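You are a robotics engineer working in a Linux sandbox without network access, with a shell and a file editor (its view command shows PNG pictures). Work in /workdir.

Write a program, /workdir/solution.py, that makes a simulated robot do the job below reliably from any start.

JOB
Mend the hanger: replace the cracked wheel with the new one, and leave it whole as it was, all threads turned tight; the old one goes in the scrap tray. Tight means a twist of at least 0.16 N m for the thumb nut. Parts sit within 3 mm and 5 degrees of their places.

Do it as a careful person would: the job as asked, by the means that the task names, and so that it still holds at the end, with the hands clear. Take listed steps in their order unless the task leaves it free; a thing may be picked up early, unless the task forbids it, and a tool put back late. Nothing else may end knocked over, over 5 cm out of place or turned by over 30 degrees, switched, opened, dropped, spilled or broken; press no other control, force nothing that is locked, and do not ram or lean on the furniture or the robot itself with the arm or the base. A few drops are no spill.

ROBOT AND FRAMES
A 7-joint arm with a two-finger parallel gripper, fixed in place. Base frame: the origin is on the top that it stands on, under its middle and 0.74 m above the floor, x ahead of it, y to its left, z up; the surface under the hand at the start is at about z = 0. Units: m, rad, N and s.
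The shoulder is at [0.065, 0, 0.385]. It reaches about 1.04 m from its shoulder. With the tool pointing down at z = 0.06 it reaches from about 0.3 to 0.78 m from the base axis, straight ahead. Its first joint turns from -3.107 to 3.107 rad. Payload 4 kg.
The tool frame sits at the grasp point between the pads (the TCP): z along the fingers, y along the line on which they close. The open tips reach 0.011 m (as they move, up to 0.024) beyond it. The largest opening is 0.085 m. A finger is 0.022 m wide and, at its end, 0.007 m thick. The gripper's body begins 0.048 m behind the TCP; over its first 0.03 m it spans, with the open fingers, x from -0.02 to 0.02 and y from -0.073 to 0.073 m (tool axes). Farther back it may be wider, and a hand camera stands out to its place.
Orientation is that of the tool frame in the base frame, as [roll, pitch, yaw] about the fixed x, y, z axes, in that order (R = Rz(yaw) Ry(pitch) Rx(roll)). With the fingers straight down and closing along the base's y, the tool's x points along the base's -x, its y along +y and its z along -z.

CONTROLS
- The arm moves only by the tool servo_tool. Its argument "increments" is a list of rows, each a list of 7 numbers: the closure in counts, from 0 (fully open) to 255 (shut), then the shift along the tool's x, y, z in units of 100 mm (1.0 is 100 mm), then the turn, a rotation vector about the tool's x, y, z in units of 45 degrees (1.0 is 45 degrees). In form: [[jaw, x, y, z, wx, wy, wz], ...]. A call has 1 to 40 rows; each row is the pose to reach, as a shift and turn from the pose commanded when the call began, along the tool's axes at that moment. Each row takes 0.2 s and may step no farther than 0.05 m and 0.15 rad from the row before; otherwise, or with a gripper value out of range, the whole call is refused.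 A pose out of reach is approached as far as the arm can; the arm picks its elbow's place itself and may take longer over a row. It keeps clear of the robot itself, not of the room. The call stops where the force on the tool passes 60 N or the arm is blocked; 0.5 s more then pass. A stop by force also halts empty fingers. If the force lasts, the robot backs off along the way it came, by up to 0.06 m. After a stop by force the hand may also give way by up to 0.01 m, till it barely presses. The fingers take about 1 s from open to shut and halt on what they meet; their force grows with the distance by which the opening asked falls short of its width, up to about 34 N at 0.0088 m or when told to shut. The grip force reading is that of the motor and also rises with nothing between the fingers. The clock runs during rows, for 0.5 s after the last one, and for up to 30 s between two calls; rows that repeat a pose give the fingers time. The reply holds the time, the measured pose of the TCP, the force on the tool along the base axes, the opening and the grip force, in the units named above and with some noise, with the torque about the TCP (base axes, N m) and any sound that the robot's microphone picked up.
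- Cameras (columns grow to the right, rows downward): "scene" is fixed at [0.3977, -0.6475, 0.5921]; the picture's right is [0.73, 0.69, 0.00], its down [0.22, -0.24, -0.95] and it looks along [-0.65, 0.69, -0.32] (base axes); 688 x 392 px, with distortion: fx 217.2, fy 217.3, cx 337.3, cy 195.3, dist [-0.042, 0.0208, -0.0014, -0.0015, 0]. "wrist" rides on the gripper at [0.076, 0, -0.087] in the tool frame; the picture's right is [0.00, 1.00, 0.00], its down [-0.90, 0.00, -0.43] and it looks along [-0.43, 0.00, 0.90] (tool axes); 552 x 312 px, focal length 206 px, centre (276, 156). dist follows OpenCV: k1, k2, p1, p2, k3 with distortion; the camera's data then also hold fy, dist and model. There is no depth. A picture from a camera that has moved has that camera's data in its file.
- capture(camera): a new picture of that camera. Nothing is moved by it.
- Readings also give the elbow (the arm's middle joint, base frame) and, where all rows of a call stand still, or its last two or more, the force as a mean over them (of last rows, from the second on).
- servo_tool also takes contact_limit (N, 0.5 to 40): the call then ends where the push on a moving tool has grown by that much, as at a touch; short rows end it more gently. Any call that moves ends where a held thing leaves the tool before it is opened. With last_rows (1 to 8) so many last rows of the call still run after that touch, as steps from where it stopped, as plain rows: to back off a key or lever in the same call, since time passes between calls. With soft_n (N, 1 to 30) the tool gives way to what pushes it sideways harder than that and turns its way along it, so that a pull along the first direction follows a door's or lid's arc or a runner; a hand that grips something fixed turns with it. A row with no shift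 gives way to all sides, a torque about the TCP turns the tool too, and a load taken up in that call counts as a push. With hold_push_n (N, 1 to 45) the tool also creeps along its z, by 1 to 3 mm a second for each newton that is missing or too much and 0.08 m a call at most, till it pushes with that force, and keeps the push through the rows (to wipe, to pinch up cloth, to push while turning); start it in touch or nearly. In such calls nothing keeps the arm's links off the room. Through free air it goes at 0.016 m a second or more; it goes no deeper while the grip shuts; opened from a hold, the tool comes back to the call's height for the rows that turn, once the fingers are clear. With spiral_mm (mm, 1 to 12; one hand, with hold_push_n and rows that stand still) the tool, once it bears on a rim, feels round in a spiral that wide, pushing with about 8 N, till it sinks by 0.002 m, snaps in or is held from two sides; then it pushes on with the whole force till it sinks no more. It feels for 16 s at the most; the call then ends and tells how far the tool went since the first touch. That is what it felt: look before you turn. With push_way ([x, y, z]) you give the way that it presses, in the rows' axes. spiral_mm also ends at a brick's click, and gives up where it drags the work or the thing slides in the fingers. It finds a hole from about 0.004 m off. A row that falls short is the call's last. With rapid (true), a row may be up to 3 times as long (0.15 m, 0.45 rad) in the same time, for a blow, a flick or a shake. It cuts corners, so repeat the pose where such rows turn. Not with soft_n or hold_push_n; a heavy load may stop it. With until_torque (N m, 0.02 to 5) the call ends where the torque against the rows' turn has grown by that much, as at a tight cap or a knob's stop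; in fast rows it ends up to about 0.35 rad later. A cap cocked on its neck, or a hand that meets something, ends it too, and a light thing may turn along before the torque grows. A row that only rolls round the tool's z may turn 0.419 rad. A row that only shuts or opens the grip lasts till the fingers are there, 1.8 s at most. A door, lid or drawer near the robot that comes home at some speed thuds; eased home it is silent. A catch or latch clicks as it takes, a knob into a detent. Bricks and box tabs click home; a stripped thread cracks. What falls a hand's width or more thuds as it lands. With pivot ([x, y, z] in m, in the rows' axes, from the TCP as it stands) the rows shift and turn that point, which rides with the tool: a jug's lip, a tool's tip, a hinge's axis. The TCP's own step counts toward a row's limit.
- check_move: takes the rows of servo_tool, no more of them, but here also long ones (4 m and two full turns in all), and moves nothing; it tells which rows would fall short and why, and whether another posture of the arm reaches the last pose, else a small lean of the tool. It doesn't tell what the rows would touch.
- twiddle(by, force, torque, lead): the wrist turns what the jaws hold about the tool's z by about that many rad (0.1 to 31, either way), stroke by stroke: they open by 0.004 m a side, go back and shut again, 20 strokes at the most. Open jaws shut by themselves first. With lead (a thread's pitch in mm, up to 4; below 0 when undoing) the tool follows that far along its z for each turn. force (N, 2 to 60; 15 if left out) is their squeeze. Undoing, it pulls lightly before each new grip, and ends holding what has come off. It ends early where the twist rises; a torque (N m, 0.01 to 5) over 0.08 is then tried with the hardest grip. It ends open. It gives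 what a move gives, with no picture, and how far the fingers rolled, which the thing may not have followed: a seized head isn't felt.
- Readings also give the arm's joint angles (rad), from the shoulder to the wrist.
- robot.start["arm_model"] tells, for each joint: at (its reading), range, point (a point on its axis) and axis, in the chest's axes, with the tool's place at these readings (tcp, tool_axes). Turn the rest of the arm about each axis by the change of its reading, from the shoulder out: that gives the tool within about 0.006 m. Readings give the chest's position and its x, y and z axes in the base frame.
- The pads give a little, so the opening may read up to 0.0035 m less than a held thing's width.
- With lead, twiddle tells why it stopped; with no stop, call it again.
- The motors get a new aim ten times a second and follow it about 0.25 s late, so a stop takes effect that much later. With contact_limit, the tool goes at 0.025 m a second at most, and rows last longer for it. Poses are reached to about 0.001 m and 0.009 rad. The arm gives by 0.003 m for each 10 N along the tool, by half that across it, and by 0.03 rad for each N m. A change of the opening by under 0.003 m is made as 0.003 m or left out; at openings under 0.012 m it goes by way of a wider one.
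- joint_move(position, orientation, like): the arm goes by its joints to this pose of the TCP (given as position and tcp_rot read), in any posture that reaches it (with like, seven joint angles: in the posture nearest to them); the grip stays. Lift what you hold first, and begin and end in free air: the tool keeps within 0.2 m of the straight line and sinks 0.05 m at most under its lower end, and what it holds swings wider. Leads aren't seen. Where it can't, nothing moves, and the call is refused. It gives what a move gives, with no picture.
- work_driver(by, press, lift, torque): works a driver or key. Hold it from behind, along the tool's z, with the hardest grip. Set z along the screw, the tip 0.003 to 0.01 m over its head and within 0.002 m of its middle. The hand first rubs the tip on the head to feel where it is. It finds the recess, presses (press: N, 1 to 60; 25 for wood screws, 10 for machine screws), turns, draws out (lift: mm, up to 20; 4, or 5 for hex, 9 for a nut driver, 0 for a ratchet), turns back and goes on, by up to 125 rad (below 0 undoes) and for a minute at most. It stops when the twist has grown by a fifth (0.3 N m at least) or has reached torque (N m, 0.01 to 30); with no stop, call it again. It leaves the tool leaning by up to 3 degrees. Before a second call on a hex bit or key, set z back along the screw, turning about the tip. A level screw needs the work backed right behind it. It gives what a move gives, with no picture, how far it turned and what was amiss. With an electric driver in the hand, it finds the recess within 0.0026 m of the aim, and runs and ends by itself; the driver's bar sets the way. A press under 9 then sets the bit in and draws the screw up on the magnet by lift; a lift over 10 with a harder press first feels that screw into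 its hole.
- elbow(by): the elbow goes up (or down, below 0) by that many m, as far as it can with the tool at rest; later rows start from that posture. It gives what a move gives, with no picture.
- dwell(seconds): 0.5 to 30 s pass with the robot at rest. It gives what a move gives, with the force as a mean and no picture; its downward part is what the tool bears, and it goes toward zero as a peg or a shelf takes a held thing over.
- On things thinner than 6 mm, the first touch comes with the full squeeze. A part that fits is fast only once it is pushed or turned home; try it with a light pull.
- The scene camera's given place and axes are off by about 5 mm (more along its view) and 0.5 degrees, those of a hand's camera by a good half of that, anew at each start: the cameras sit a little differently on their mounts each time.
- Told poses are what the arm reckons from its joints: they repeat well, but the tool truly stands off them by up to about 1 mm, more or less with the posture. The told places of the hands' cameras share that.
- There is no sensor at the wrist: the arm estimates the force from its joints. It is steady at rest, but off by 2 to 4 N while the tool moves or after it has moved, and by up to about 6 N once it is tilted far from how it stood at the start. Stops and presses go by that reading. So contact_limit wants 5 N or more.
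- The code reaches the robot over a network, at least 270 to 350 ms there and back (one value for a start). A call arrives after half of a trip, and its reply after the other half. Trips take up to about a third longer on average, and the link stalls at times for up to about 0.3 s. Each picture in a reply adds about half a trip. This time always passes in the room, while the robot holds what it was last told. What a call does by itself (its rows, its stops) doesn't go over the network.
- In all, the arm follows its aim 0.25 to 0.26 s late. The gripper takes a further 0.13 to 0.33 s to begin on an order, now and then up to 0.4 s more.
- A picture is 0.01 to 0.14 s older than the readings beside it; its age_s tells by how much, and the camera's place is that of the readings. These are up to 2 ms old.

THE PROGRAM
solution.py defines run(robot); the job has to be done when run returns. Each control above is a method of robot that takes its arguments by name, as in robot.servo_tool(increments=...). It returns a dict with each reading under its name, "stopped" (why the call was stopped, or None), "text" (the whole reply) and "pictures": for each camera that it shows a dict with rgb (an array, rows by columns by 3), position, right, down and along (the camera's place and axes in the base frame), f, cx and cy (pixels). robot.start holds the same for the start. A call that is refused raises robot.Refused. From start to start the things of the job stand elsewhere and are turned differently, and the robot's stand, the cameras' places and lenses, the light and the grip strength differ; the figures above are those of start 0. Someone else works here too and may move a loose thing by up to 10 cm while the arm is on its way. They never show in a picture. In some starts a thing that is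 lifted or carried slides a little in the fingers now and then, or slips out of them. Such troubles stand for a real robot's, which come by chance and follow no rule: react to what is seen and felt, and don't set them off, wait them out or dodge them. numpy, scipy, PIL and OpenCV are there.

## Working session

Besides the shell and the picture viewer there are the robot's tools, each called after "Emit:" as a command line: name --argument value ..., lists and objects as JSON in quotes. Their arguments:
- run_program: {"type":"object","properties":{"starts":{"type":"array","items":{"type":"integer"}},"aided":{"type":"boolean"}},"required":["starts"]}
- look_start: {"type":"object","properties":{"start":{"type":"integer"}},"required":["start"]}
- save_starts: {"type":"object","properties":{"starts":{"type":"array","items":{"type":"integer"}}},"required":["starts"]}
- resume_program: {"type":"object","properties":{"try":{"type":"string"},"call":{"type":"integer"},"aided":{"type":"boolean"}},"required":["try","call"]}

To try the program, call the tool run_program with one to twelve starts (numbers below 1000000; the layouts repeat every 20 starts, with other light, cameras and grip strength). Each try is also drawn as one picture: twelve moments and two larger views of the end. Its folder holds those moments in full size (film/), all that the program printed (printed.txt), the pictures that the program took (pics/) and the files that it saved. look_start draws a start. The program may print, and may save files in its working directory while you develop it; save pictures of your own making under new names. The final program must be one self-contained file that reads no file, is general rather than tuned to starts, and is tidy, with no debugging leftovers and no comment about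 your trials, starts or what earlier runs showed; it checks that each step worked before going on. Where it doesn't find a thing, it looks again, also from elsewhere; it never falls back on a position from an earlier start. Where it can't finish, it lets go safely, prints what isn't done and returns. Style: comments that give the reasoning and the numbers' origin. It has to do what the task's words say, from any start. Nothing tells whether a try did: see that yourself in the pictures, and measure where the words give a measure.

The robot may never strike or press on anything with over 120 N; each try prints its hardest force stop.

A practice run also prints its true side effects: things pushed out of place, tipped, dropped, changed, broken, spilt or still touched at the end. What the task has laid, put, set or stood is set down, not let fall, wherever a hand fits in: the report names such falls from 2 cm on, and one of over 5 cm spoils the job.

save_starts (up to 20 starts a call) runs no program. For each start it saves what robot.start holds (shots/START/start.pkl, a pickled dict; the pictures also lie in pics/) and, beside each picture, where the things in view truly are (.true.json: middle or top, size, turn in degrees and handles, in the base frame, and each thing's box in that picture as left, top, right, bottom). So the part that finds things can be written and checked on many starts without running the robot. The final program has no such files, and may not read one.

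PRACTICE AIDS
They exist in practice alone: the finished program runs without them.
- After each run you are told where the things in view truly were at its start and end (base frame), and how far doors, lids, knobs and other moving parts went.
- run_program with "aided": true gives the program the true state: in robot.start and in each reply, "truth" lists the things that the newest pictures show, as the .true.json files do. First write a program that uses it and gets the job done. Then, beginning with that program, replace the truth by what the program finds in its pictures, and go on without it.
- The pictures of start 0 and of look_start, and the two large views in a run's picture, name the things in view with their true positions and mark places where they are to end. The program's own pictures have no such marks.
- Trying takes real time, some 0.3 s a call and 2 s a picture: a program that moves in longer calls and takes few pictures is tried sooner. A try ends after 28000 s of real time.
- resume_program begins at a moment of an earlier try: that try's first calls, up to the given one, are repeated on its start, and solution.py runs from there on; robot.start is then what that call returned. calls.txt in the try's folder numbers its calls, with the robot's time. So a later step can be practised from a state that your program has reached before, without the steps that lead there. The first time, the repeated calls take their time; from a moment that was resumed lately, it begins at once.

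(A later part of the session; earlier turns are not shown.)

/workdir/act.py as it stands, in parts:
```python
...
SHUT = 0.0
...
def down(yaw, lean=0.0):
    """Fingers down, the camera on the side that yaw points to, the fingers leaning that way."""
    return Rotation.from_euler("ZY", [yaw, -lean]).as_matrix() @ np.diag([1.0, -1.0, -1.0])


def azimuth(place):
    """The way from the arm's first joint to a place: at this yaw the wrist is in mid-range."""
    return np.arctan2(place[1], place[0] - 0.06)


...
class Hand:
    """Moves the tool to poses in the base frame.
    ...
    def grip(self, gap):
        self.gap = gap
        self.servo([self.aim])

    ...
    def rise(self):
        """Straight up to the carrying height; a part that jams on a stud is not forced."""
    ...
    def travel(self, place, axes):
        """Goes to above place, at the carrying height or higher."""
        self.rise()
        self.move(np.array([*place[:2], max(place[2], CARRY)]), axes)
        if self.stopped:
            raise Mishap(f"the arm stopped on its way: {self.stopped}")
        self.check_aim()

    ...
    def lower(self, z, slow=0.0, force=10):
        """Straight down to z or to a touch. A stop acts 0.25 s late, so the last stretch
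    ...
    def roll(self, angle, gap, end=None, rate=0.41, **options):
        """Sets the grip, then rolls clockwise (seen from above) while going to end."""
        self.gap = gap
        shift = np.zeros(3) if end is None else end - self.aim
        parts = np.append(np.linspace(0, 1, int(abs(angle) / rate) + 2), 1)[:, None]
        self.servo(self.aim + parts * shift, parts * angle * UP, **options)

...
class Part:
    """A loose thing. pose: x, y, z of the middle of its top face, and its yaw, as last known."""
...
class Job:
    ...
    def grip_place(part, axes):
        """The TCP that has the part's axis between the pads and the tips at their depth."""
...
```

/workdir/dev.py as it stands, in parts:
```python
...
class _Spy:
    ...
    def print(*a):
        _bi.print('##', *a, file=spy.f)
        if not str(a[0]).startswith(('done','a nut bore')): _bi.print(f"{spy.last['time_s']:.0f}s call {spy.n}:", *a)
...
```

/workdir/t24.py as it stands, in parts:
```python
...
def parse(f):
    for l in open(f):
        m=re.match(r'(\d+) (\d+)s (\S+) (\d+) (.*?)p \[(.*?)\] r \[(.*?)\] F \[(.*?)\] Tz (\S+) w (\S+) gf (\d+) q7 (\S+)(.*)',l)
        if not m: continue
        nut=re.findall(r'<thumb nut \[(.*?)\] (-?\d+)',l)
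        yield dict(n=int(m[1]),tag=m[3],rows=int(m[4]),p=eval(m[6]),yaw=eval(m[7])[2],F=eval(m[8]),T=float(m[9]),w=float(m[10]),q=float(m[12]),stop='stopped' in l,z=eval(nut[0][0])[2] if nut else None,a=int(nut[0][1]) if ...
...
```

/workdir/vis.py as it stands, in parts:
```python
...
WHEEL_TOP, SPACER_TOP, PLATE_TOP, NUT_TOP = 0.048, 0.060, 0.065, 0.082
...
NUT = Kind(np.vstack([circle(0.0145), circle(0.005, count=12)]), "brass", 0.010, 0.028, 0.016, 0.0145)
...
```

Emit:
run_program --starts '[412,413,414,415,416,417,418,419,420,421,422,423]' --aided false

```text
start 412: the program ran to its end; ended at 872 s after 320 calls; force stops 0; side effects: none; picture: runs/027_start412/film.png
truly, at the start (base frame, m): wheel middle [0.295, 0.29, 0.039], turned 0.0 degrees; wheel middle [0.482, 0.194, 0.009], turned -100.0 degrees; hanger cover plate middle [0.35, 0.29, 0.063], turned 0.0 degrees; thumb nut middle [0.295, 0.29, 0.074], turned 0.0 degrees; thumb nut middle [0.405, 0.29, 0.074], turned 0.0 degrees; cracked wheel middle [0.405, 0.29, 0.039], turned 0.0 degrees; scrap top [0.549, 0.388, 0.004], turned 0.0 degrees; leaflet middle [0.359, 0.6, 0.133], turned 2.0 degrees; plate rest middle [0.09, 0.4, 0.01], turned 0.0 degrees
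truly, at the end (base frame, m): wheel middle [0.295, 0.29, 0.039], turned 0.0 degrees; wheel middle [0.405, 0.29, 0.039], turned -101.0 degrees; hanger cover plate middle [0.35, 0.29, 0.063], turned 0.0 degrees; thumb nut middle [0.295, 0.29, 0.074], turned -156.0 degrees; thumb nut middle [0.405, 0.29, 0.074], turned -138.0 degrees; cracked wheel middle [0.55, 0.388, 0.013], turned 0.0 degrees; scrap top [0.549, 0.388, 0.004], turned 0.0 degrees; plate rest middle [0.09, 0.4, 0.01], turned 0.0 degrees; leaflet middle [0.359, 0.6, 0.133], turned 2.0 degrees; scrap tray middle [0.549, 0.388, 0.018], turned 0.0 degrees
done: find the hanger, the new wheel and the tray
done: take off the nuts
done: take off the cover plate
done: take off the spacer
done: put the cracked wheel in the tray
done: fit the new wheel
done: fit the spacer
done: fit the cover plate
a nut bore a twist of 0.52 N m
a nut bore a twist of 0.42 N m
done: screw on and tighten the nuts

start 413: the program ran to its end; ended at 782 s after 266 calls; force stops 0; side effects: none; picture: runs/027_start413/film.png
truly, at the start (base frame, m): steel spacer middle [0.445, 0.24, 0.054], turned 0.0 degrees; wheel middle [0.445, 0.24, 0.039], turned 0.0 degrees; wheel middle [0.716, 0.11, 0.009], turned 174.0 degrees; hanger cover plate middle [0.5, 0.24, 0.063], turned 0.0 degrees; thumb nut middle [0.445, 0.24, 0.074], turned 0.0 degrees; thumb nut middle [0.555, 0.24, 0.074], turned 0.0 degrees; cracked wheel middle [0.555, 0.24, 0.039], turned 0.0 degrees; scrap top [0.845, 0.313, 0.004], turned -29.0 degrees
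truly, at the end (base frame, m): steel spacer middle [0.445, 0.24, 0.054], turned 0.0 degrees; wheel middle [0.445, 0.24, 0.039], turned 0.0 degrees; wheel middle [0.555, 0.24, 0.039], turned 174.0 degrees; hanger cover plate middle [0.5, 0.241, 0.063], turned 0.0 degrees; thumb nut middle [0.445, 0.24, 0.074], turned -131.0 degrees; thumb nut middle [0.555, 0.24, 0.074], turned -90.0 degrees; cracked wheel middle [0.844, 0.314, 0.013], turned -3.0 degrees; scrap top [0.845, 0.313, 0.004], turned -29.0 degrees; plate rest middle [0.24, 0.35, 0.01], turned 0.0 degrees; leaflet middle [0.482, 0.544, 0.133], turned 1.0 degrees
done: find the hanger, the new wheel and the tray
done: take off the nuts
done: take off the cover plate
done: take off the spacer
done: put the cracked wheel in the tray
done: fit the new wheel
done: fit the spacer
done: fit the cover plate
a nut bore a twist of 0.51 N m
a nut bore a twist of 0.54 N m
done: screw on and tighten the nuts

start 414: the program ran to its end; ended at 770 s after 277 calls; force stops 0; side effects: none; picture: runs/027_start414/film.png
truly, at the start (base frame, m): wheel middle [0.345, 0.19, 0.039], turned 0.0 degrees; wheel middle [0.604, 0.134, 0.009], turned 63.0 degrees; hanger cover plate middle [0.4, 0.19, 0.063], turned 0.0 degrees; thumb nut middle [0.345, 0.19, 0.074], turned 0.0 degrees; thumb nut middle [0.455, 0.19, 0.074], turned 0.0 degrees; cracked wheel middle [0.455, 0.19, 0.039], turned 0.0 degrees; scrap top [0.709, 0.344, 0.004], turned 28.0 degrees; leaflet middle [0.371, 0.503, 0.133], turned -2.0 degrees; scrap tray middle [0.709, 0.344, 0.018], turned 28.0 degrees
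truly, at the end (base frame, m): wheel middle [0.345, 0.19, 0.039], turned 0.0 degrees; wheel middle [0.455, 0.19, 0.039], turned 63.0 degrees; hanger cover plate middle [0.4, 0.19, 0.063], turned 0.0 degrees; thumb nut middle [0.345, 0.19, 0.074], turned -128.0 degrees; thumb nut middle [0.455, 0.19, 0.074], turned -90.0 degrees; cracked wheel middle [0.71, 0.343, 0.013], turned 2.0 degrees; scrap top [0.709, 0.344, 0.004], turned 28.0 degrees; plate rest middle [0.14, 0.3, 0.01], turned 0.0 degrees; leaflet middle [0.371, 0.503, 0.133], turned -2.0 degrees; scrap tray middle [0.709, 0.344, 0.018], turned 28.0 degrees
done: find the hanger, the new wheel and the tray
done: take off the nuts
done: take off the cover plate
done: take off the spacer
done: put the cracked wheel in the tray
done: fit the new wheel
done: fit the spacer
done: fit the cover plate
a nut bore a twist of 0.57 N m
a nut bore a twist of 0.42 N m
done: screw on and tighten the nuts

start 415: the program ran to its end; ended at 763 s after 276 calls; force stops 0; side effects: none; picture: runs/027_start415/film.png
truly, at the start (base frame, m): wheel middle [0.445, 0.19, 0.039], turned 0.0 degrees; wheel middle [0.675, 0.221, 0.009], turned 163.0 degrees; hanger cover plate middle [0.5, 0.19, 0.063], turned 0.0 degrees; thumb nut middle [0.445, 0.19, 0.074], turned 0.0 degrees; thumb nut middle [0.555, 0.19, 0.074], turned 0.0 degrees; cracked wheel middle [0.555, 0.19, 0.039], turned 0.0 degrees; scrap top [0.843, 0.285, 0.004], turned 25.0 degrees; plate rest middle [0.24, 0.3, 0.01], turned 0.0 degrees; leaflet middle [0.51, 0.498, 0.133], turned 6.0 degrees
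truly, at the end (base frame, m): wheel middle [0.445, 0.19, 0.039], turned 0.0 degrees; wheel middle [0.555, 0.19, 0.039], turned 163.0 degrees; hanger cover plate middle [0.5, 0.19, 0.063], turned 0.0 degrees; thumb nut middle [0.445, 0.19, 0.074], turned 0.0 degrees; thumb nut middle [0.555, 0.19, 0.074], turned -96.0 degrees; cracked wheel middle [0.842, 0.284, 0.013], turned 0.0 degrees; scrap top [0.843, 0.285, 0.004], turned 25.0 degrees; plate rest middle [0.24, 0.3, 0.01], turned 0.0 degrees; leaflet middle [0.51, 0.498, 0.133], turned 6.0 degrees
done: find the hanger, the new wheel and the tray
done: take off the nuts
done: take off the cover plate
done: take off the spacer
done: put the cracked wheel in the tray
done: fit the new wheel
the fingers missed the spacer; trying again
done: fit the spacer
done: fit the cover plate
a nut bore a twist of 0.34 N m
a nut bore a twist of 0.40 N m
done: screw on and tighten the nuts

start 416: the program ran to its end; ended at 798 s after 292 calls; force stops 0; side effects: none; picture: runs/027_start416/film.png
truly, at the start (base frame, m): steel spacer middle [0.345, 0.19, 0.054], turned 0.0 degrees; wheel middle [0.345, 0.19, 0.039], turned 0.0 degrees; wheel middle [0.468, 0.067, 0.009], turned 83.0 degrees; hanger cover plate middle [0.4, 0.19, 0.063], turned 0.0 degrees; thumb nut middle [0.345, 0.19, 0.074], turned 0.0 degrees; thumb nut middle [0.455, 0.19, 0.074], turned 0.0 degrees; cracked wheel middle [0.455, 0.19, 0.039], turned 0.0 degrees; scrap top [0.638, 0.198, 0.004], turned -8.0 degrees
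truly, at the end (base frame, m): steel spacer middle [0.345, 0.19, 0.054], turned 0.0 degrees; wheel middle [0.345, 0.19, 0.039], turned 0.0 degrees; wheel middle [0.455, 0.189, 0.039], turned 83.0 degrees; hanger cover plate middle [0.401, 0.19, 0.063], turned 0.0 degrees; thumb nut middle [0.345, 0.19, 0.074], turned -128.0 degrees; thumb nut middle [0.455, 0.19, 0.074], turned -91.0 degrees; cracked wheel middle [0.638, 0.198, 0.013], turned 0.0 degrees; scrap top [0.638, 0.198, 0.004], turned -8.0 degrees; plate rest middle [0.14, 0.3, 0.01], turned 0.0 degrees; leaflet middle [0.494, 0.466, 0.133], turned -8.0 degrees; scrap tray middle [0.638, 0.198, 0.018], turned -8.0 degrees
done: find the hanger, the new wheel and the tray
done: take off the nuts
the cover plate slipped out of the fingers; trying again
done: take off the cover plate
done: take off the spacer
done: put the cracked wheel in the tray
done: fit the new wheel
done: fit the spacer
done: fit the cover plate
a nut bore a twist of 0.60 N m
the fingers missed the nut; trying again
a nut bore a twist of 0.64 N m
done: screw on and tighten the nuts

start 417: the program ran to its end; ended at 788 s after 269 calls; force stops 0; side effects: none; picture: runs/027_start417/film.png
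truly, at the start (base frame, m): wheel middle [0.345, 0.29, 0.039], turned 0.0 degrees; wheel middle [0.397, 0.108, 0.009], turned 30.0 degrees; hanger cover plate middle [0.4, 0.29, 0.063], turned 0.0 degrees; thumb nut middle [0.345, 0.29, 0.074], turned 0.0 degrees; thumb nut middle [0.455, 0.29, 0.074], turned 0.0 degrees; cracked wheel middle [0.455, 0.29, 0.039], turned 0.0 degrees; scrap top [0.64, 0.327, 0.004], turned 13.0 degrees; scrap tray middle [0.64, 0.327, 0.018], turned 13.0 degrees; leaflet middle [0.383, 0.587, 0.133], turned 3.0 degrees
truly, at the end (base frame, m): wheel middle [0.345, 0.29, 0.039], turned 0.0 degrees; wheel middle [0.455, 0.29, 0.039], turned 30.0 degrees; hanger cover plate middle [0.4, 0.29, 0.063], turned 0.0 degrees; thumb nut middle [0.345, 0.29, 0.074], turned -117.0 degrees; thumb nut middle [0.455, 0.29, 0.074], turned -142.0 degrees; cracked wheel middle [0.641, 0.327, 0.013], turned 0.0 degrees; scrap top [0.64, 0.327, 0.004], turned 13.0 degrees; plate rest middle [0.14, 0.4, 0.01], turned 0.0 degrees; leaflet middle [0.383, 0.587, 0.133], turned 3.0 degrees; scrap tray middle [0.64, 0.327, 0.018], turned 13.0 degrees
done: find the hanger, the new wheel and the tray
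done: take off the nuts
done: take off the cover plate
done: take off the spacer
done: put the cracked wheel in the tray
done: fit the new wheel
done: fit the spacer
done: fit the cover plate
a nut bore a twist of 0.88 N m
a nut bore a twist of 0.74 N m
done: screw on and tighten the nuts

start 418: the program ran to its end; ended at 767 s after 275 calls; force stops 0; side effects: none; picture: runs/027_start418/film.png
truly, at the start (base frame, m): wheel middle [0.295, 0.14, 0.039], turned 0.0 degrees; wheel middle [0.58, 0.105, 0.009], turned 175.0 degrees; hanger cover plate middle [0.35, 0.14, 0.063], turned 0.0 degrees; thumb nut middle [0.295, 0.14, 0.074], turned 0.0 degrees; thumb nut middle [0.405, 0.14, 0.074], turned 0.0 degrees; cracked wheel middle [0.405, 0.14, 0.039], turned 0.0 degrees; scrap top [0.7, 0.214, 0.004], turned -2.0 degrees; scrap tray middle [0.7, 0.214, 0.018], turned -2.0 degrees; leaflet middle [0.245, 0.419, 0.133], turned 6.0 degrees
truly, at the end (base frame, m): wheel middle [0.295, 0.14, 0.039], turned 0.0 degrees; wheel middle [0.405, 0.139, 0.039], turned 175.0 degrees; hanger cover plate middle [0.351, 0.14, 0.063], turned -1.0 degrees; thumb nut middle [0.295, 0.14, 0.074], turned -139.0 degrees; thumb nut middle [0.405, 0.14, 0.074], turned -125.0 degrees; cracked wheel middle [0.701, 0.215, 0.013], turned -7.0 degrees; scrap top [0.7, 0.214, 0.004], turned -2.0 degrees; leaflet middle [0.245, 0.419, 0.133], turned 6.0 degrees; plate rest middle [0.09, 0.25, 0.01], turned 0.0 degrees
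done: find the hanger, the new wheel and the tray
done: take off the nuts
done: take off the cover plate
done: take off the spacer
done: put the cracked wheel in the tray
done: fit the new wheel
done: fit the spacer
done: fit the cover plate
a nut bore a twist of 0.62 N m
a nut bore a twist of 0.52 N m
done: screw on and tighten the nuts

start 419: the program ran to its end; ended at 826 s after 299 calls; force stops 0; side effects: none; picture: runs/027_start419/film.png
truly, at the start (base frame, m): wheel middle [0.445, 0.19, 0.039], turned 0.0 degrees; wheel middle [0.806, 0.131, 0.009], turned 49.0 degrees; hanger cover plate middle [0.5, 0.19, 0.063], turned 0.0 degrees; thumb nut middle [0.445, 0.19, 0.074], turned 0.0 degrees; thumb nut middle [0.555, 0.19, 0.074], turned 0.0 degrees; cracked wheel middle [0.555, 0.19, 0.039], turned 0.0 degrees; scrap top [0.75, 0.271, 0.004], turned -3.0 degrees; plate rest middle [0.24, 0.3, 0.01], turned 0.0 degrees; leaflet middle [0.483, 0.505, 0.133], turned -2.0 degrees; scrap tray middle [0.75, 0.271, 0.018], turned -3.0 degrees
truly, at the end (base frame, m): wheel middle [0.445, 0.19, 0.039], turned 0.0 degrees; wheel middle [0.555, 0.19, 0.039], turned 50.0 degrees; hanger cover plate middle [0.501, 0.19, 0.063], turned 0.0 degrees; thumb nut middle [0.445, 0.19, 0.074], turned -96.0 degrees; thumb nut middle [0.555, 0.19, 0.074], turned -107.0 degrees; cracked wheel middle [0.749, 0.271, 0.013], turned 1.0 degrees; scrap top [0.75, 0.271, 0.004], turned -3.0 degrees; plate rest middle [0.24, 0.3, 0.01], turned 0.0 degrees; leaflet middle [0.483, 0.505, 0.133], turned -2.0 degrees; scrap tray middle [0.75, 0.271, 0.018], turned -3.0 degrees
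done: find the hanger, the new wheel and the tray
done: take off the nuts
done: take off the cover plate
done: take off the spacer
done: put the cracked wheel in the tray
the new wheel slipped out of the fingers; trying again
done: fit the new wheel
done: fit the spacer
done: fit the cover plate
a nut bore a twist of 0.48 N m
a nut bore a twist of 0.55 N m
done: screw on and tighten the nuts

start 420: the program ran to its end; ended at 750 s after 267 calls; force stops 0; side effects: none; picture: runs/027_start420/film.png
truly, at the start (base frame, m): wheel middle [0.245, 0.24, 0.039], turned 0.0 degrees; wheel middle [0.494, 0.278, 0.009], turned -136.0 degrees; hanger cover plate middle [0.3, 0.24, 0.063], turned 0.0 degrees; thumb nut middle [0.245, 0.24, 0.074], turned 0.0 degrees; thumb nut middle [0.355, 0.24, 0.074], turned 0.0 degrees; cracked wheel middle [0.355, 0.24, 0.039], turned 0.0 degrees; scrap top [0.641, 0.258, 0.004], turned -15.0 degrees; leaflet middle [0.407, 0.537, 0.133], turned 2.0 degrees; scrap tray middle [0.641, 0.258, 0.018], turned -15.0 degrees
truly, at the end (base frame, m): wheel middle [0.245, 0.24, 0.039], turned 0.0 degrees; wheel middle [0.355, 0.24, 0.039], turned -136.0 degrees; hanger cover plate middle [0.3, 0.24, 0.063], turned 0.0 degrees; thumb nut middle [0.245, 0.24, 0.074], turned -110.0 degrees; thumb nut middle [0.355, 0.24, 0.074], turned -123.0 degrees; cracked wheel middle [0.642, 0.259, 0.013], turned 0.0 degrees; scrap top [0.641, 0.258, 0.004], turned -15.0 degrees; plate rest middle [0.04, 0.35, 0.01], turned 0.0 degrees; leaflet middle [0.407, 0.537, 0.133], turned 2.0 degrees; scrap tray middle [0.641, 0.258, 0.018], turned -15.0 degrees
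done: find the hanger, the new wheel and the tray
done: take off the nuts
done: take off the cover plate
done: take off the spacer
done: put the cracked wheel in the tray
done: fit the new wheel
done: fit the spacer
done: fit the cover plate
a nut bore a twist of 0.48 N m
a nut bore a twist of 0.56 N m
done: screw on and tighten the nuts

start 421: the program ran to its end; ended at 778 s after 274 calls; force stops 0; side effects: none; picture: runs/027_start421/film.png
truly, at the start (base frame, m): wheel middle [0.445, 0.24, 0.039], turned 0.0 degrees; steel spacer middle [0.555, 0.24, 0.054], turned 0.0 degrees; wheel middle [0.694, 0.136, 0.009], turned -18.0 degrees; hanger cover plate middle [0.5, 0.24, 0.063], turned 0.0 degrees; thumb nut middle [0.445, 0.24, 0.074], turned 0.0 degrees; thumb nut middle [0.555, 0.24, 0.074], turned 0.0 degrees; cracked wheel middle [0.555, 0.24, 0.039], turned 0.0 degrees; scrap top [0.815, 0.323, 0.004], turned -11.0 degrees
truly, at the end (base frame, m): wheel middle [0.445, 0.24, 0.039], turned 0.0 degrees; wheel middle [0.555, 0.24, 0.039], turned -18.0 degrees; hanger cover plate middle [0.501, 0.24, 0.063], turned 0.0 degrees; thumb nut middle [0.445, 0.24, 0.074], turned -129.0 degrees; thumb nut middle [0.555, 0.24, 0.074], turned 0.0 degrees; cracked wheel middle [0.815, 0.323, 0.013], turned -3.0 degrees; scrap top [0.815, 0.323, 0.004], turned -11.0 degrees; plate rest middle [0.24, 0.35, 0.01], turned 0.0 degrees; leaflet middle [0.429, 0.532, 0.133], turned 4.0 degrees; scrap tray middle [0.815, 0.323, 0.018], turned -11.0 degrees
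done: find the hanger, the new wheel and the tray
done: take off the nuts
done: take off the cover plate
done: take off the spacer
done: put the cracked wheel in the tray
done: fit the new wheel
done: fit the spacer
done: fit the cover plate
a nut bore a twist of 0.64 N m
a nut bore a twist of 0.39 N m
done: screw on and tighten the nuts

start 422: the program ran to its end; ended at 767 s after 279 calls; force stops 0; side effects: none; picture: runs/027_start422/film.png
truly, at the start (base frame, m): wheel middle [0.395, 0.09, 0.039], turned 0.0 degrees; wheel middle [0.673, 0.175, 0.009], turned 144.0 degrees; hanger cover plate middle [0.45, 0.09, 0.063], turned 0.0 degrees; thumb nut middle [0.395, 0.09, 0.074], turned 0.0 degrees; thumb nut middle [0.505, 0.09, 0.074], turned 0.0 degrees; cracked wheel middle [0.505, 0.09, 0.039], turned 0.0 degrees; scrap top [0.701, 0.003, 0.004], turned -20.0 degrees
truly, at the end (base frame, m): wheel middle [0.395, 0.09, 0.039], turned 0.0 degrees; wheel middle [0.505, 0.09, 0.039], turned 144.0 degrees; hanger cover plate middle [0.451, 0.091, 0.063], turned 0.0 degrees; thumb nut middle [0.395, 0.09, 0.074], turned -102.0 degrees; thumb nut middle [0.505, 0.09, 0.074], turned -107.0 degrees; cracked wheel middle [0.702, 0.004, 0.013], turned 0.0 degrees; scrap top [0.701, 0.003, 0.004], turned -20.0 degrees; leaflet middle [0.468, 0.374, 0.133], turned 2.0 degrees; plate rest middle [0.19, 0.2, 0.01], turned 0.0 degrees; scrap tray middle [0.701, 0.003, 0.018], turned -20.0 degrees
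done: find the hanger, the new wheel and the tray
done: take off the nuts
done: take off the cover plate
done: take off the spacer
done: put the cracked wheel in the tray
done: fit the new wheel
done: fit the spacer
done: fit the cover plate
a nut bore a twist of 0.50 N m
a nut bore a twist of 0.59 N m
done: screw on and tighten the nuts

start 423: the program ran to its end; ended at 795 s after 276 calls; force stops 0; side effects: none; picture: runs/027_start423/film.png
truly, at the start (base frame, m): wheel middle [0.395, 0.29, 0.039], turned 0.0 degrees; wheel middle [0.674, 0.304, 0.009], turned 47.0 degrees; hanger cover plate middle [0.45, 0.29, 0.063], turned 0.0 degrees; thumb nut middle [0.395, 0.29, 0.074], turned 0.0 degrees; thumb nut middle [0.505, 0.29, 0.074], turned 0.0 degrees; cracked wheel middle [0.505, 0.29, 0.039], turned 0.0 degrees; scrap top [0.805, 0.369, 0.004], turned -4.0 degrees; leaflet middle [0.432, 0.591, 0.133], turned 4.0 degrees; plate rest middle [0.19, 0.4, 0.01], turned 0.0 degrees
truly, at the end (base frame, m): wheel middle [0.395, 0.29, 0.039], turned 0.0 degrees; wheel middle [0.505, 0.29, 0.039], turned 21.0 degrees; hanger cover plate middle [0.449, 0.29, 0.063], turned 1.0 degrees; thumb nut middle [0.395, 0.29, 0.074], turned -121.0 degrees; thumb nut middle [0.505, 0.29, 0.074], turned -129.0 degrees; cracked wheel middle [0.806, 0.369, 0.013], turned -7.0 degrees; scrap top [0.805, 0.369, 0.004], turned -4.0 degrees; plate rest middle [0.19, 0.4, 0.01], turned 0.0 degrees; leaflet middle [0.432, 0.591, 0.133], turned 4.0 degrees
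done: find the hanger, the new wheel and the tray
done: take off the nuts
done: take off the cover plate
done: take off the spacer
done: put the cracked wheel in the tray
done: fit the new wheel
done: fit the spacer
done: fit the cover plate
a nut bore a twist of 0.61 N m
a nut bore a twist of 0.53 N m
done: screw on and tighten the nuts
```

```bash
cd /workdir && tail -45 runs/027_start415/calls.txt | cut -c1-220; echo; ls runs/027_start415/film runs/027_start415/pics | tail -40; cat t25.py; cat dev.py
```

```text
232 619.1 s servo_tool
233 619.5 s capture
234 620.6 s servo_tool
235 622.7 s servo_tool
236 623.0 s capture
237 624.4 s servo_tool
238 629.6 s servo_tool
239 631.6 s servo_tool
240 631.9 s capture
241 637.0 s servo_tool
242 638.9 s servo_tool
243 642.3 s servo_tool
244 643.5 s servo_tool
245 646.6 s servo_tool
246 654.6 s servo_tool
247 655.9 s servo_tool
248 656.9 s servo_tool
249 662.2 s servo_tool
250 667.3 s servo_tool
251 673.1 s servo_tool
252 678.4 s servo_tool
253 683.7 s servo_tool
254 688.8 s servo_tool
255 694.4 s servo_tool
256 699.4 s servo_tool
257 704.7 s servo_tool
258 710.1 s servo_tool
259 715.4 s servo_tool
260 720.6 s servo_tool
261 726.2 s servo_tool
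262 735.5 s servo_tool
263 741.5 s servo_tool
264 743.7 s servo_tool
265 746.5 s servo_tool
266 748.2 s servo_tool
267 749.6 s servo_tool
268 751.0 s servo_tool
269 752.5 s servo_tool
270 753.9 s servo_tool
271 755.1 s servo_tool
272 756.8 s servo_tool
273 758.7 s servo_tool
274 759.0 s capture
275 760.6 s servo_tool
276 762.2 s servo_tool

145_wrist.json
145_wrist.png
153_wrist.json
153_wrist.png
160_wrist.json
160_wrist.png
173_wrist.json
173_wrist.png
179_wrist.json
179_wrist.png
183_wrist.json
183_wrist.png
187_wrist.json
187_wrist.png
196_wrist.json
196_wrist.png
206_wrist.json
206_wrist.png
208_wrist.json
208_wrist.png
211_wrist.json
211_wrist.png
215_wrist.json
215_wrist.png
224_wrist.json
224_wrist.png
228_wrist.json
228_wrist.png
237_wrist.json
237_wrist.png
241_wrist.json
241_wrist.png
278_wrist.json
278_wrist.png
281_wrist.json
281_wrist.png
286_wrist.json
286_wrist.png
323_wrist.json
323_wrist.png
from t24 import *
for f in sorted(glob.glob(sys.argv[1]+'/full.txt')):
    tot=0; prev=None; seq=[]; tw=re.findall(r'bore a twist of (\S+)',open(f).read())
    for r in parse(f):
        if 'screw_on' not in r['tag'] or 'slide_on' in r['tag']: tot=0; prev=r; continue
        if r['a'] is not None and prev['a'] is not None:
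            d=(prev['a']-r['a'])%360; d=d-360 if d>300 else d; tot+=d
        if 'tighten' in r['tag']:
            if not seq: t0=tot
            seq.append(r)
        elif seq:
            print(f[14:17],f'z{prev["z"]} turns {t0/360:.2f}->{(tot-d)/360:.2f}','n',len(seq),'T',seq[-2]['T'],seq[-1]['T'],'w',' '.join(str(round(x['w']*10)-270) for x in seq[1:-1]),'END' if 'unwind' in r['tag'] else 'on'); seq=[]
        prev=r
    print('   ',tw)


# ---- practice-only logging wrapper
import pickle as _pk, builtins as _bi, traceback as _tb
_run = run
DROP = {}
class _Spy:
    def __init__(s, robot):
        s.r = robot; s.start = robot.start; s.Refused = robot.Refused; s.log = []; s.last = robot.start
        s.f = open('full.txt', 'w'); s.n = 0; s.job = None; s.want = ''
    def __getattr__(s, name):
        def call(**k):
            import sys
            fr = sys._getframe(1); chain = []
            while fr and fr.f_code.co_name not in ('run', 'mend'):
                chain.append(fr.f_code.co_name); fr = fr.f_back
            tag = '/'.join(c for c in reversed(chain) if c not in ('servo', 'transfer', '<listcomp>'))
            r = getattr(s.r, name)(**k); s.n += 1
            if name == 'capture':
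                r2 = dict(r); r2['arm'] = {a: s.last[a] for a in ('position', 'tcp_rot', 'grip_width')}; r2['tag'] = tag; r2['n'] = s.n
                r2['mount'] = s.job.hand.mount.copy(); r2['hanger'] = s.job.hanger; s.log.append(r2)
                T = [f"<{x['name'][-9:]} {np.round(np.array(x['centre'])*1000).astype(int).tolist()} {x['yaw']:.0f} t{x['tilt']}>" for x in r.get('truth', []) if 'centre' in x and 'search' in tag and x['name'].endswith(s.want)]
                _bi.print(s.n, 'PIC', len(s.log) - 1, tag, *T, file=s.f)
            else:
                s.last = L = r; p = np.array(L['position'])
                t = [l[:70] for l in L['text'].split('\n') if not l.startswith(('chest', 'elbow', 'joint', 'time_s', 'position', 'tcp_rot', 'wrist_', 'mean force', 'grip'))]
                T = [f"<{x['name'][-9:]} {np.round(np.array(x['centre'])*1000).astype(int).tolist()} {x['yaw']:.0f} t{x['tilt']}>" for x in L.get('truth', []) if 'centre' in x and np.linalg.norm(np.array(x['centre']) - p) < 0.035]
                _bi.print(s.n, f"{L['time_s']:.0f}s", tag, len(k.get('increments', [])), *[f'{a[:4]}={b}' for a, b in k.items() if a not in ('increments', 'position', 'orientation', 'like')],
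                          'p', np.round(p * 1000, 1).tolist(), 'r', L['tcp_rot'], 'F', np.round(L.get('mean force', L['wrist_force']), 1).tolist(), 'Tz', L['wrist_torque'][2],
                          'w', round(L['grip_width'] * 1000, 1), 'gf', round(L['gripper_force']), 'q7', L['joint angles'][6], 'el', L['elbow'][2], *t, *T, file=s.f)
            s.f.flush()
            return r
        return call
def run(robot):
    global print, match, Job
    spy = _Spy(robot)
    def print(*a):
        _bi.print('##', *a, file=spy.f)
        if not str(a[0]).startswith(('done','a nut bore')): _bi.print(f"{spy.last['time_s']:.0f}s call {spy.n}:", *a)
    m0, s0, i0 = match, Job.spot, Job.__init__
    def match(*a):
        c = m0(*a); _bi.print('   match', [(round(float(k[0]), 2), np.round(k[1] * 1000).astype(int).tolist()) for k in c[:2]], file=spy.f); return c
    def spot(self, part, *a, **k):
        ok = s0(self, part, *a, **k); _bi.print('   spot', part.name, ok, np.round(part.pose * 1000, 1).tolist(), file=spy.f); return ok
    se0 = Job.search
    def search(self, part):
        spy.want = part.name.split()[-1]; return se0(self, part)
    Job.search = search
    def init(self, r): i0(self, r); spy.job = self
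    Job.spot, Job.__init__ = spot, init
    if 'hook' in globals(): hook(spy)
    try: _run(spy)
    except Exception: _bi.print(_tb.format_exc()[-1200:])
    _bi.print('left:', spy.job.steps, f"{spy.last['time_s']:.0f}s", spy.n, 'calls')
    _bi.print('hanger', spy.job.hanger, 'yard', spy.job.yard, file=spy.f); spy.f.flush()
    _pk.dump(spy.log, open('log.pkl', 'wb'))
```

View /workdir/runs/027_start415/film.png

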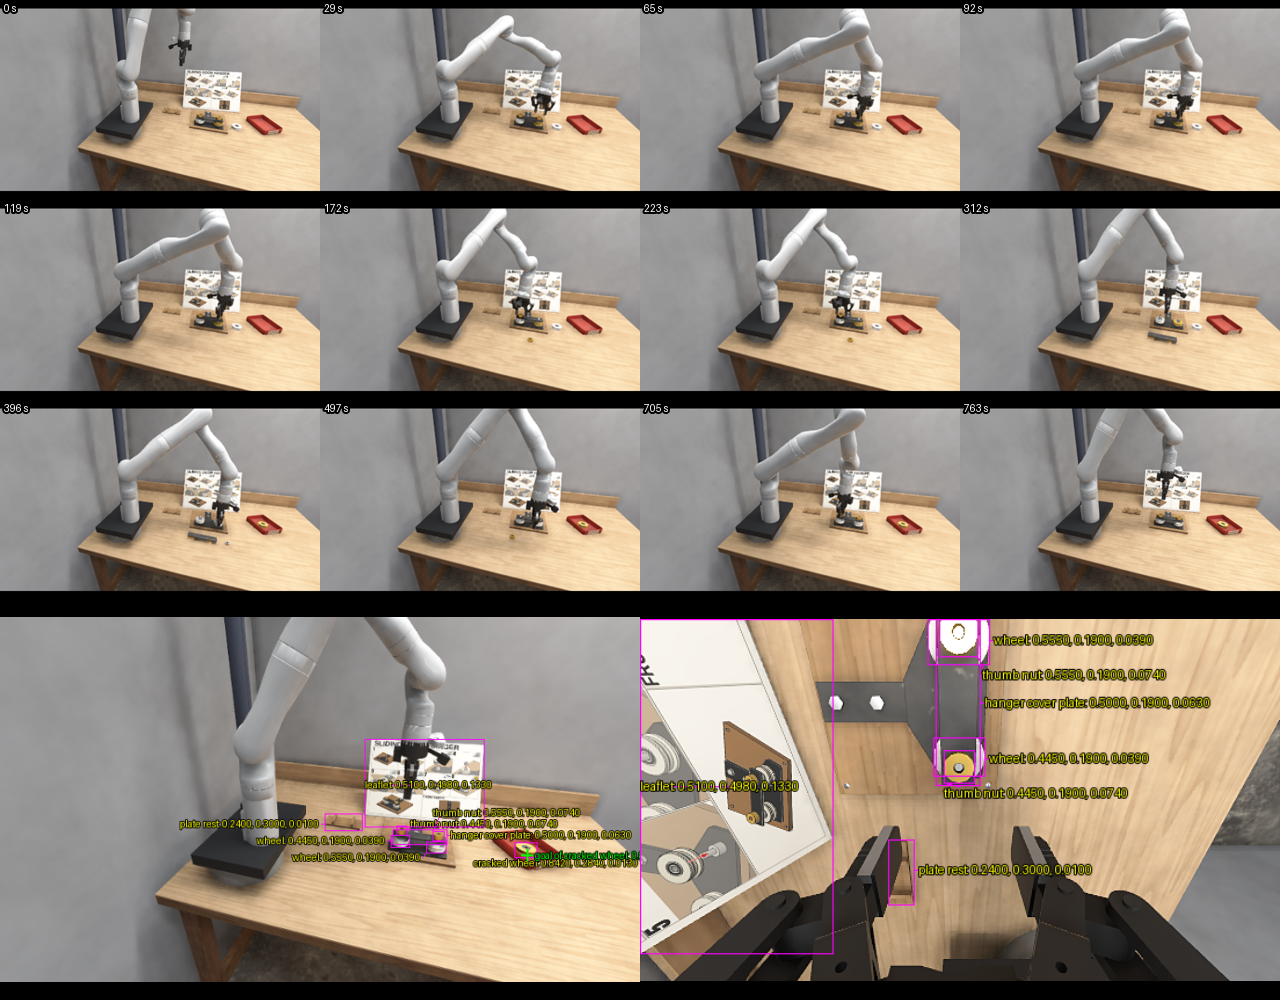

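View /workdir/runs/027_start421/film.png

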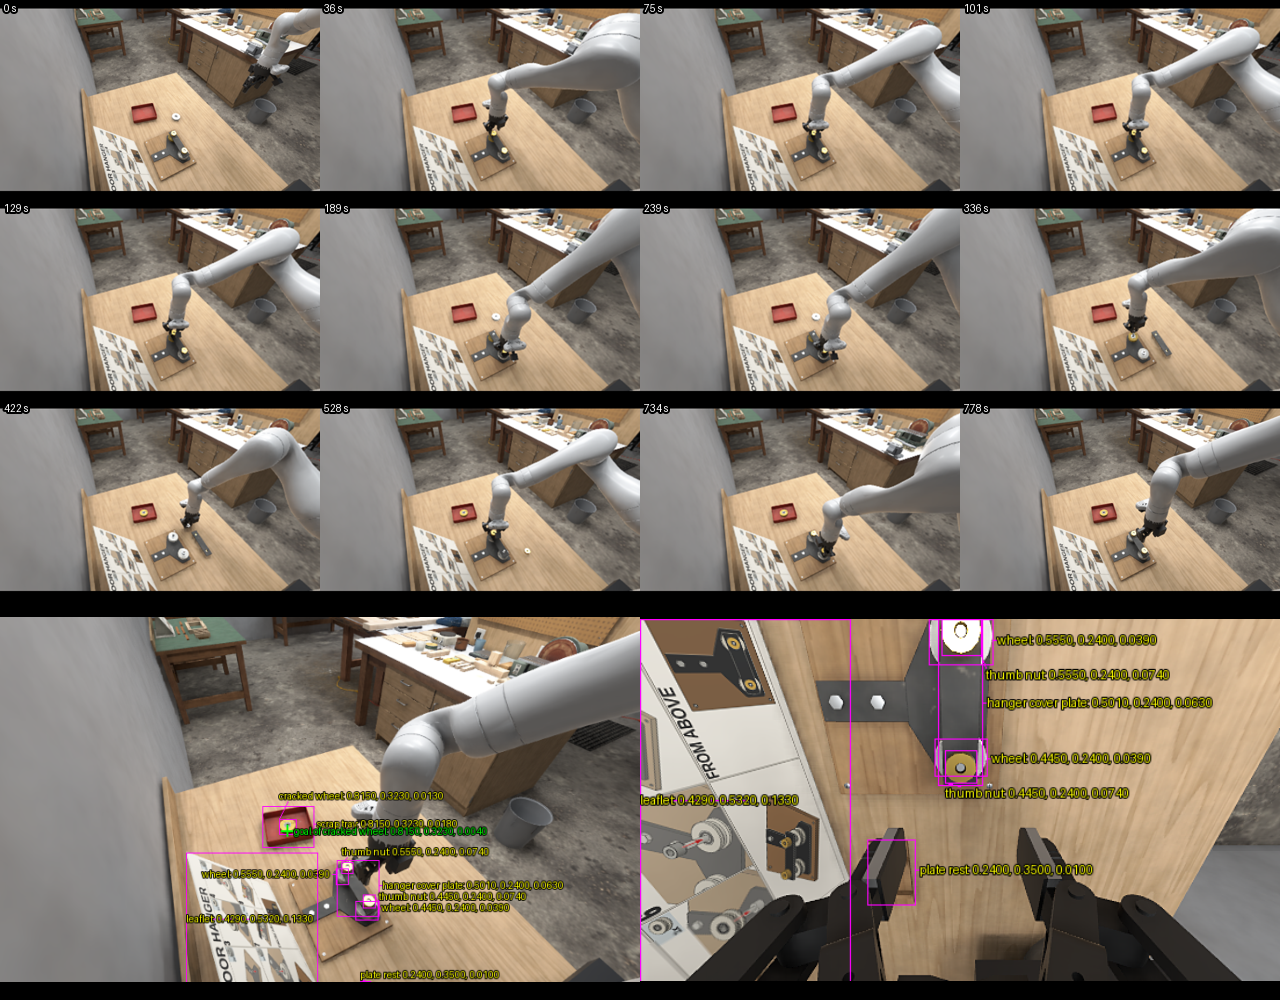

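```bash
cd /workdir && cat t24.py; cat > t27.py <<'E'
from t24 import *
import sys,glob
for f in sorted(glob.glob('runs/02[45]_start*/full.txt')):
    prev=None; tot=0; out=[]
    for r in parse(f):
        if 'screw_on' not in r['tag'] or 'slide_on' in r['tag']: tot=0; prev=r; a0=r['a']; continue
        if r['a'] is not None and prev['a'] is not None:
            d=(prev['a']-r['a'])%360; d=d-360 if d>300 else d; tot+=d
        if 'tighten' in prev['tag'] and 'unwind' in r['tag']: out.append((a0,prev['a'],round(tot/360,2),prev['z']))
        prev=r
    print(f[5:17],out)
E
python3 t27.py 2>&1 | tail -30; cat probe.py; cat build.sh
```

```text
import glob,re,sys,numpy as np
def parse(f):
    for l in open(f):
        m=re.match(r'(\d+) (\d+)s (\S+) (\d+) (.*?)p \[(.*?)\] r \[(.*?)\] F \[(.*?)\] Tz (\S+) w (\S+) gf (\d+) q7 (\S+)(.*)',l)
        if not m: continue
        nut=re.findall(r'<thumb nut \[(.*?)\] (-?\d+)',l)
        yield dict(n=int(m[1]),tag=m[3],rows=int(m[4]),p=eval(m[6]),yaw=eval(m[7])[2],F=eval(m[8]),T=float(m[9]),w=float(m[10]),q=float(m[12]),stop='stopped' in l,z=eval(nut[0][0])[2] if nut else None,a=int(nut[0][1]) if nut else None)
if __name__=='__main__':
  for f in sorted(glob.glob(sys.argv[1]+'/full.txt')):
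    R=[r for r in parse(f)]
    tot=0; prev=None; seq=[]
    for r in R:
        if 'screw_on' not in r['tag']: tot=0; prev=None; continue
        if 'slide_on' in r['tag']: tot=0; prev=r; continue
        if prev is None or r['a'] is None or prev['a'] is None: continue
        d=(prev['a']-r['a'])%360; d=d-360 if d>300 else d; tot+=d
        if 'tighten' in r['tag']: 
            if not seq: t0=tot-d; T0=prev['T']
            seq.append((r['T'],d,r['w']))
        elif seq:
            print(f[5:8],f[14:17],f'z{prev["z"]} a{prev["a"]} turns {t0/360:.2f}->{(tot-d)/360:.2f} T0 {T0}',r['tag'][9:],'after',r['T'],'|',' '.join(f'{int(T*100)}'+('' if dd>0 else '.') for T,dd,w in seq), 'w',seq[0][2],seq[-1][2]); seq=[]
        prev=r
024_start346 [(-112, -113, 6.0, 74), (-94, -96, 6.01, 74)]
024_start347 [(-98, -99, 6.0, 74), (-138, -139, 6.0, 74)]
024_start352 [(-121, -122, 6.0, 74), (-111, -112, 6.0, 74)]
024_start353 [(-90, -90, 6.0, 74), (-129, -129, 6.0, 74)]
024_start354 [(-96, -98, 6.01, 74), (-145, -147, 6.01, 74)]
024_start356 [(-90, -90, 6.0, 74), (-127, -129, 6.01, 74)]
024_start357 [(-125, -125, 6.0, 74), (-115, -116, 6.0, 74)]
024_start360 [(-147, -148, 6.0, 74), (-142, -142, 6.0, 74)]
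024_start361 [(-90, -90, 6.0, 74), (-38, -39, 6.0, 74)]
024_start362 [(-105, -106, 6.0, 74), (-101, -102, 6.0, 74)]
024_start363 [(-128, -129, 6.0, 74), (-120, -121, 6.0, 74)]
024_start364 [(-97, -98, 6.0, 74), (-90, -90, 6.0, 74)]
025_start326 [(-95, -97, 6.01, 74), (-90, -90, 6.0, 74)]
025_start333 [(-90, -90, 6.0, 74), (151, 151, 6.0, 74)]
025_start335 [(6, 4, 6.01, 74), (-1, -1, 6.0, 74)]
025_start336 [(-70, -70, 6.0, 74), (-127, -128, 6.0, 74)]
025_start339 [(-105, -106, 6.0, 74), (-143, -145, 6.01, 74)]
025_start340 []
025_start341 [(0, 0, 6.0, 74), (-128, -129, 6.0, 74)]
025_start365 [(164, 162, 6.01, 74), (87, 87, 6.0, 74)]
025_start366 [(-95, -97, 6.01, 74), (-1, 0, 6.0, 74)]
025_start367 [(-145, -146, 6.0, 74), (-138, -139, 6.0, 74)]
025_start368 [(72, 36, 6.1, 74), (-160, -162, 6.01, 74)]
025_start369 [(-96, -99, 6.01, 74), (-90, -90, 6.0, 74)]


def run(robot):
    hand = Hand(robot); hand.gap = SHUT
    last = {}
    class R:
        def servo_tool(s, **k):
            r = robot.servo_tool(**k); last['r'] = r; return r
    hand.robot = R()
    def st():
        t = [x for x in last['r']['truth'] if x['name'] == 'thumb nut' and abs(x['centre'][0] - 0.505) < 0.01]
        return f"{hand.twist*100:.0f}/{hand.opening*1000:.1f}/{t[0]['yaw']:.0f}" if t else '?'
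    def pry(n, step):
        out = []
        hand.roll(hand.wound() - 1.0, 0.043); out.append(st())
        hand.grip(SHUT); out.append(st())
        for _ in range(n):
            hand.roll(step, SHUT); out.append(st())
        hand.grip(0.043); out.append(st())
        print(' '.join(out))
    pry(24, 0.05)
    hand.roll(hand.wound() - STROKE / 2, 0.043)
    hand.roll(STROKE, SHUT, rate=0.125, until_torque=0.4); print('stroke', hand.stopped, st())
    pry(30, 0.05)
    pry(20, 0.08)
#!/bin/bash
cd /workdir; cat vis.py act.py "$@" > solution.py; python -m py_compile solution.py && python -m pyflakes solution.py 2>/dev/null; true
```

```bash
cd /workdir && cat > probe2.py <<'E'


def run(robot):
    hand = Hand(robot)
    last = {}
    class R:
        def servo_tool(s, **k):
            r = robot.servo_tool(**k); last['r'] = r; return r
    hand.robot = R()
    truth = robot.capture(camera="wrist")["truth"]
    for t in [x for x in truth if x['name'] == 'thumb nut']:
        c = np.array(t['centre'])
        print('nut', t['centre'], 'yaw', t['yaw'])
        def st():
            n = [x for x in last['r']['truth'] if x['name'] == 'thumb nut' and abs(x['centre'][0] - c[0]) < 0.01]
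            return f"{hand.twist:.2f}/{hand.opening*1000:.1f}/{n[0]['yaw']:.0f}" if n else '?'
        nut = Part('nut', NUT, [c[0], c[1], NUT_TOP, 0], True)
        axes = down(azimuth(c) + 0.6)
        hand.grip(nut.gap)
        place = Job.grip_place(nut, axes)
        hand.travel(place, axes)
        hand.lower(place[2] + 0.001, slow=0.004)
        out = [st()]
        hand.grip(SHUT); out.append(st())
        for _ in range(12):
            hand.roll(0.06, SHUT); out.append(st())
        hand.grip(nut.gap); out.append(st())
        print('twist/opening/true angle:', ' '.join(out))
        hand.rise()
E
./build.sh probe2.py; tail -1 runs/027_start415/calls.txt; tail -1 runs/027_start421/calls.txt
```

```text
276 762.2 s servo_tool
274 777.5 s servo_tool
```

Emit:
resume_program --try "027_start415" --call 276 --aided true

```text
start 415: the program ran to its end; ended at 818 s after 37 calls; force stops 0; side effects: none; picture: runs/028_start415/film.png
truly, at the start (base frame, m): wheel middle [0.445, 0.19, 0.039], turned 0.0 degrees; wheel middle [0.675, 0.221, 0.009], turned 163.0 degrees; hanger cover plate middle [0.5, 0.19, 0.063], turned 0.0 degrees; thumb nut middle [0.445, 0.19, 0.074], turned 0.0 degrees; thumb nut middle [0.555, 0.19, 0.074], turned 0.0 degrees; cracked wheel middle [0.555, 0.19, 0.039], turned 0.0 degrees; scrap top [0.843, 0.285, 0.004], turned 25.0 degrees; plate rest middle [0.24, 0.3, 0.01], turned 0.0 degrees; leaflet middle [0.51, 0.498, 0.133], turned 6.0 degrees
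truly, at the end (base frame, m): wheel middle [0.445, 0.19, 0.039], turned 0.0 degrees; wheel middle [0.555, 0.19, 0.039], turned 163.0 degrees; hanger cover plate middle [0.5, 0.19, 0.063], turned 0.0 degrees; thumb nut middle [0.445, 0.19, 0.074], turned 0.0 degrees; thumb nut middle [0.555, 0.19, 0.074], turned -96.0 degrees; cracked wheel middle [0.842, 0.284, 0.013], turned 0.0 degrees; scrap top [0.843, 0.285, 0.004], turned 25.0 degrees; leaflet middle [0.51, 0.498, 0.133], turned 6.0 degrees; scrap tray middle [0.843, 0.285, 0.018], turned 25.0 degrees; plate rest middle [0.24, 0.3, 0.01], turned 0.0 degrees
nut [0.445, 0.19, 0.074] yaw 0.0
twist/opening/true angle: 0.18/43.1/0 0.12/28.3/0 0.71/28.3/0 0.60/28.8/0 0.62/29.1/0 0.44/29.1/0 0.41/29.1/0 0.40/29.1/0 0.12/28.8/0 0.16/28.8/0 0.12/28.3/0 -0.07/27.7/0 0.41/27.2/0 0.82/27.7/0 0.03/43.7/0
nut [0.555, 0.19, 0.074] yaw -96.0
twist/opening/true angle: 0.17/43.7/-96 0.20/28.0/-96 0.68/28.3/-96 0.61/28.8/-96 0.54/29.1/-96 0.46/29.1/-96 0.31/29.1/-96 0.31/29.1/-96 0.16/29.1/-96 0.11/28.8/-96 0.06/28.3/-96 -0.03/28.0/-96 0.24/27.2/-96 0.67/27.2/-96 0.09/43.7/-96
```

Emit:
resume_program --try "027_start421" --call 274 --aided true

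```text
start 421: the program ran to its end; ended at 835 s after 37 calls; force stops 0; side effects: none; picture: runs/029_start421/film.png
truly, at the start (base frame, m): wheel middle [0.445, 0.24, 0.039], turned 0.0 degrees; steel spacer middle [0.555, 0.24, 0.054], turned 0.0 degrees; wheel middle [0.694, 0.136, 0.009], turned -18.0 degrees; hanger cover plate middle [0.5, 0.24, 0.063], turned 0.0 degrees; thumb nut middle [0.445, 0.24, 0.074], turned 0.0 degrees; thumb nut middle [0.555, 0.24, 0.074], turned 0.0 degrees; cracked wheel middle [0.555, 0.24, 0.039], turned 0.0 degrees; scrap top [0.815, 0.323, 0.004], turned -11.0 degrees
truly, at the end (base frame, m): wheel middle [0.445, 0.24, 0.039], turned 0.0 degrees; wheel middle [0.555, 0.24, 0.039], turned -18.0 degrees; hanger cover plate middle [0.501, 0.24, 0.063], turned 0.0 degrees; thumb nut middle [0.445, 0.24, 0.074], turned -129.0 degrees; thumb nut middle [0.555, 0.24, 0.074], turned 0.0 degrees; cracked wheel middle [0.815, 0.323, 0.013], turned -3.0 degrees; scrap top [0.815, 0.323, 0.004], turned -11.0 degrees; scrap tray middle [0.815, 0.323, 0.018], turned -11.0 degrees; leaflet middle [0.429, 0.532, 0.133], turned 4.0 degrees; plate rest middle [0.24, 0.35, 0.01], turned 0.0 degrees
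nut [0.445, 0.24, 0.074] yaw -129.0
twist/opening/true angle: 0.23/42.9/-129 0.29/28.5/-129 0.82/28.5/-129 0.71/28.8/-129 0.68/29.1/-129 0.51/29.1/-129 0.41/29.1/-129 0.44/29.1/-129 0.31/29.1/-129 0.22/28.8/-129 0.10/28.5/-129 0.01/27.5/-129 0.26/27.2/-129 0.85/27.5/-129 0.19/43.5/-129
nut [0.555, 0.24, 0.074] yaw 0.0
twist/opening/true angle: 0.19/43.5/0 0.26/28.5/0 0.76/28.5/0 0.70/28.8/0 0.63/29.1/0 0.54/29.1/0 0.39/29.1/0 0.33/29.1/0 0.22/29.1/0 0.11/28.8/0 0.07/28.5/0 -0.20/27.5/0 0.35/27.2/0 0.88/27.5/0 0.09/43.5/0
```

```bash
cd /workdir && ./build.sh && md5sum solution.py final_v5.py runs/027_start423/solution.py runs/026_start400/solution.py && grep -c truth solution.py; grep -H "trying again\|Stopped" runs/026_*/printed.txt runs/027_*/printed.txt; grep -ho "twist of [0-9.]*" runs/026_*/printed.txt runs/027_*/printed.txt | awk '{print $3}' | sort -n | sed -n '1p;$p;$='
```

```text
6ba248c3a5f34e67435dc59fe3bbf9f7  solution.py
6ba248c3a5f34e67435dc59fe3bbf9f7  final_v5.py
6ba248c3a5f34e67435dc59fe3bbf9f7  runs/027_start423/solution.py
6ba248c3a5f34e67435dc59fe3bbf9f7  runs/026_start400/solution.py
0
runs/026_start400/printed.txt:the nut slipped out of the fingers; trying again
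runs/026_start400/printed.txt:the fingers missed the nut; trying again
runs/026_start404/printed.txt:something keeps the fingers from the new wheel; trying again
runs/026_start408/printed.txt:the fingers missed the spacer; trying again
runs/026_start409/printed.txt:the nut slipped out of the fingers; trying again
runs/026_start409/printed.txt:the fingers missed the new wheel; trying again
runs/026_start409/printed.txt:the cover plate isn't where it was; trying again
runs/026_start409/printed.txt:the cover plate slipped out of the fingers; trying again
runs/026_start409/printed.txt:the fingers missed the cover plate; trying again
runs/026_start409/printed.txt:something keeps the fingers from the cover plate; trying again
runs/027_start415/printed.txt:the fingers missed the spacer; trying again
runs/027_start416/printed.txt:the cover plate slipped out of the fingers; trying again
runs/027_start416/printed.txt:the fingers missed the nut; trying again
runs/027_start419/printed.txt:the new wheel slipped out of the fingers; trying again
0.34
1.00
48
```

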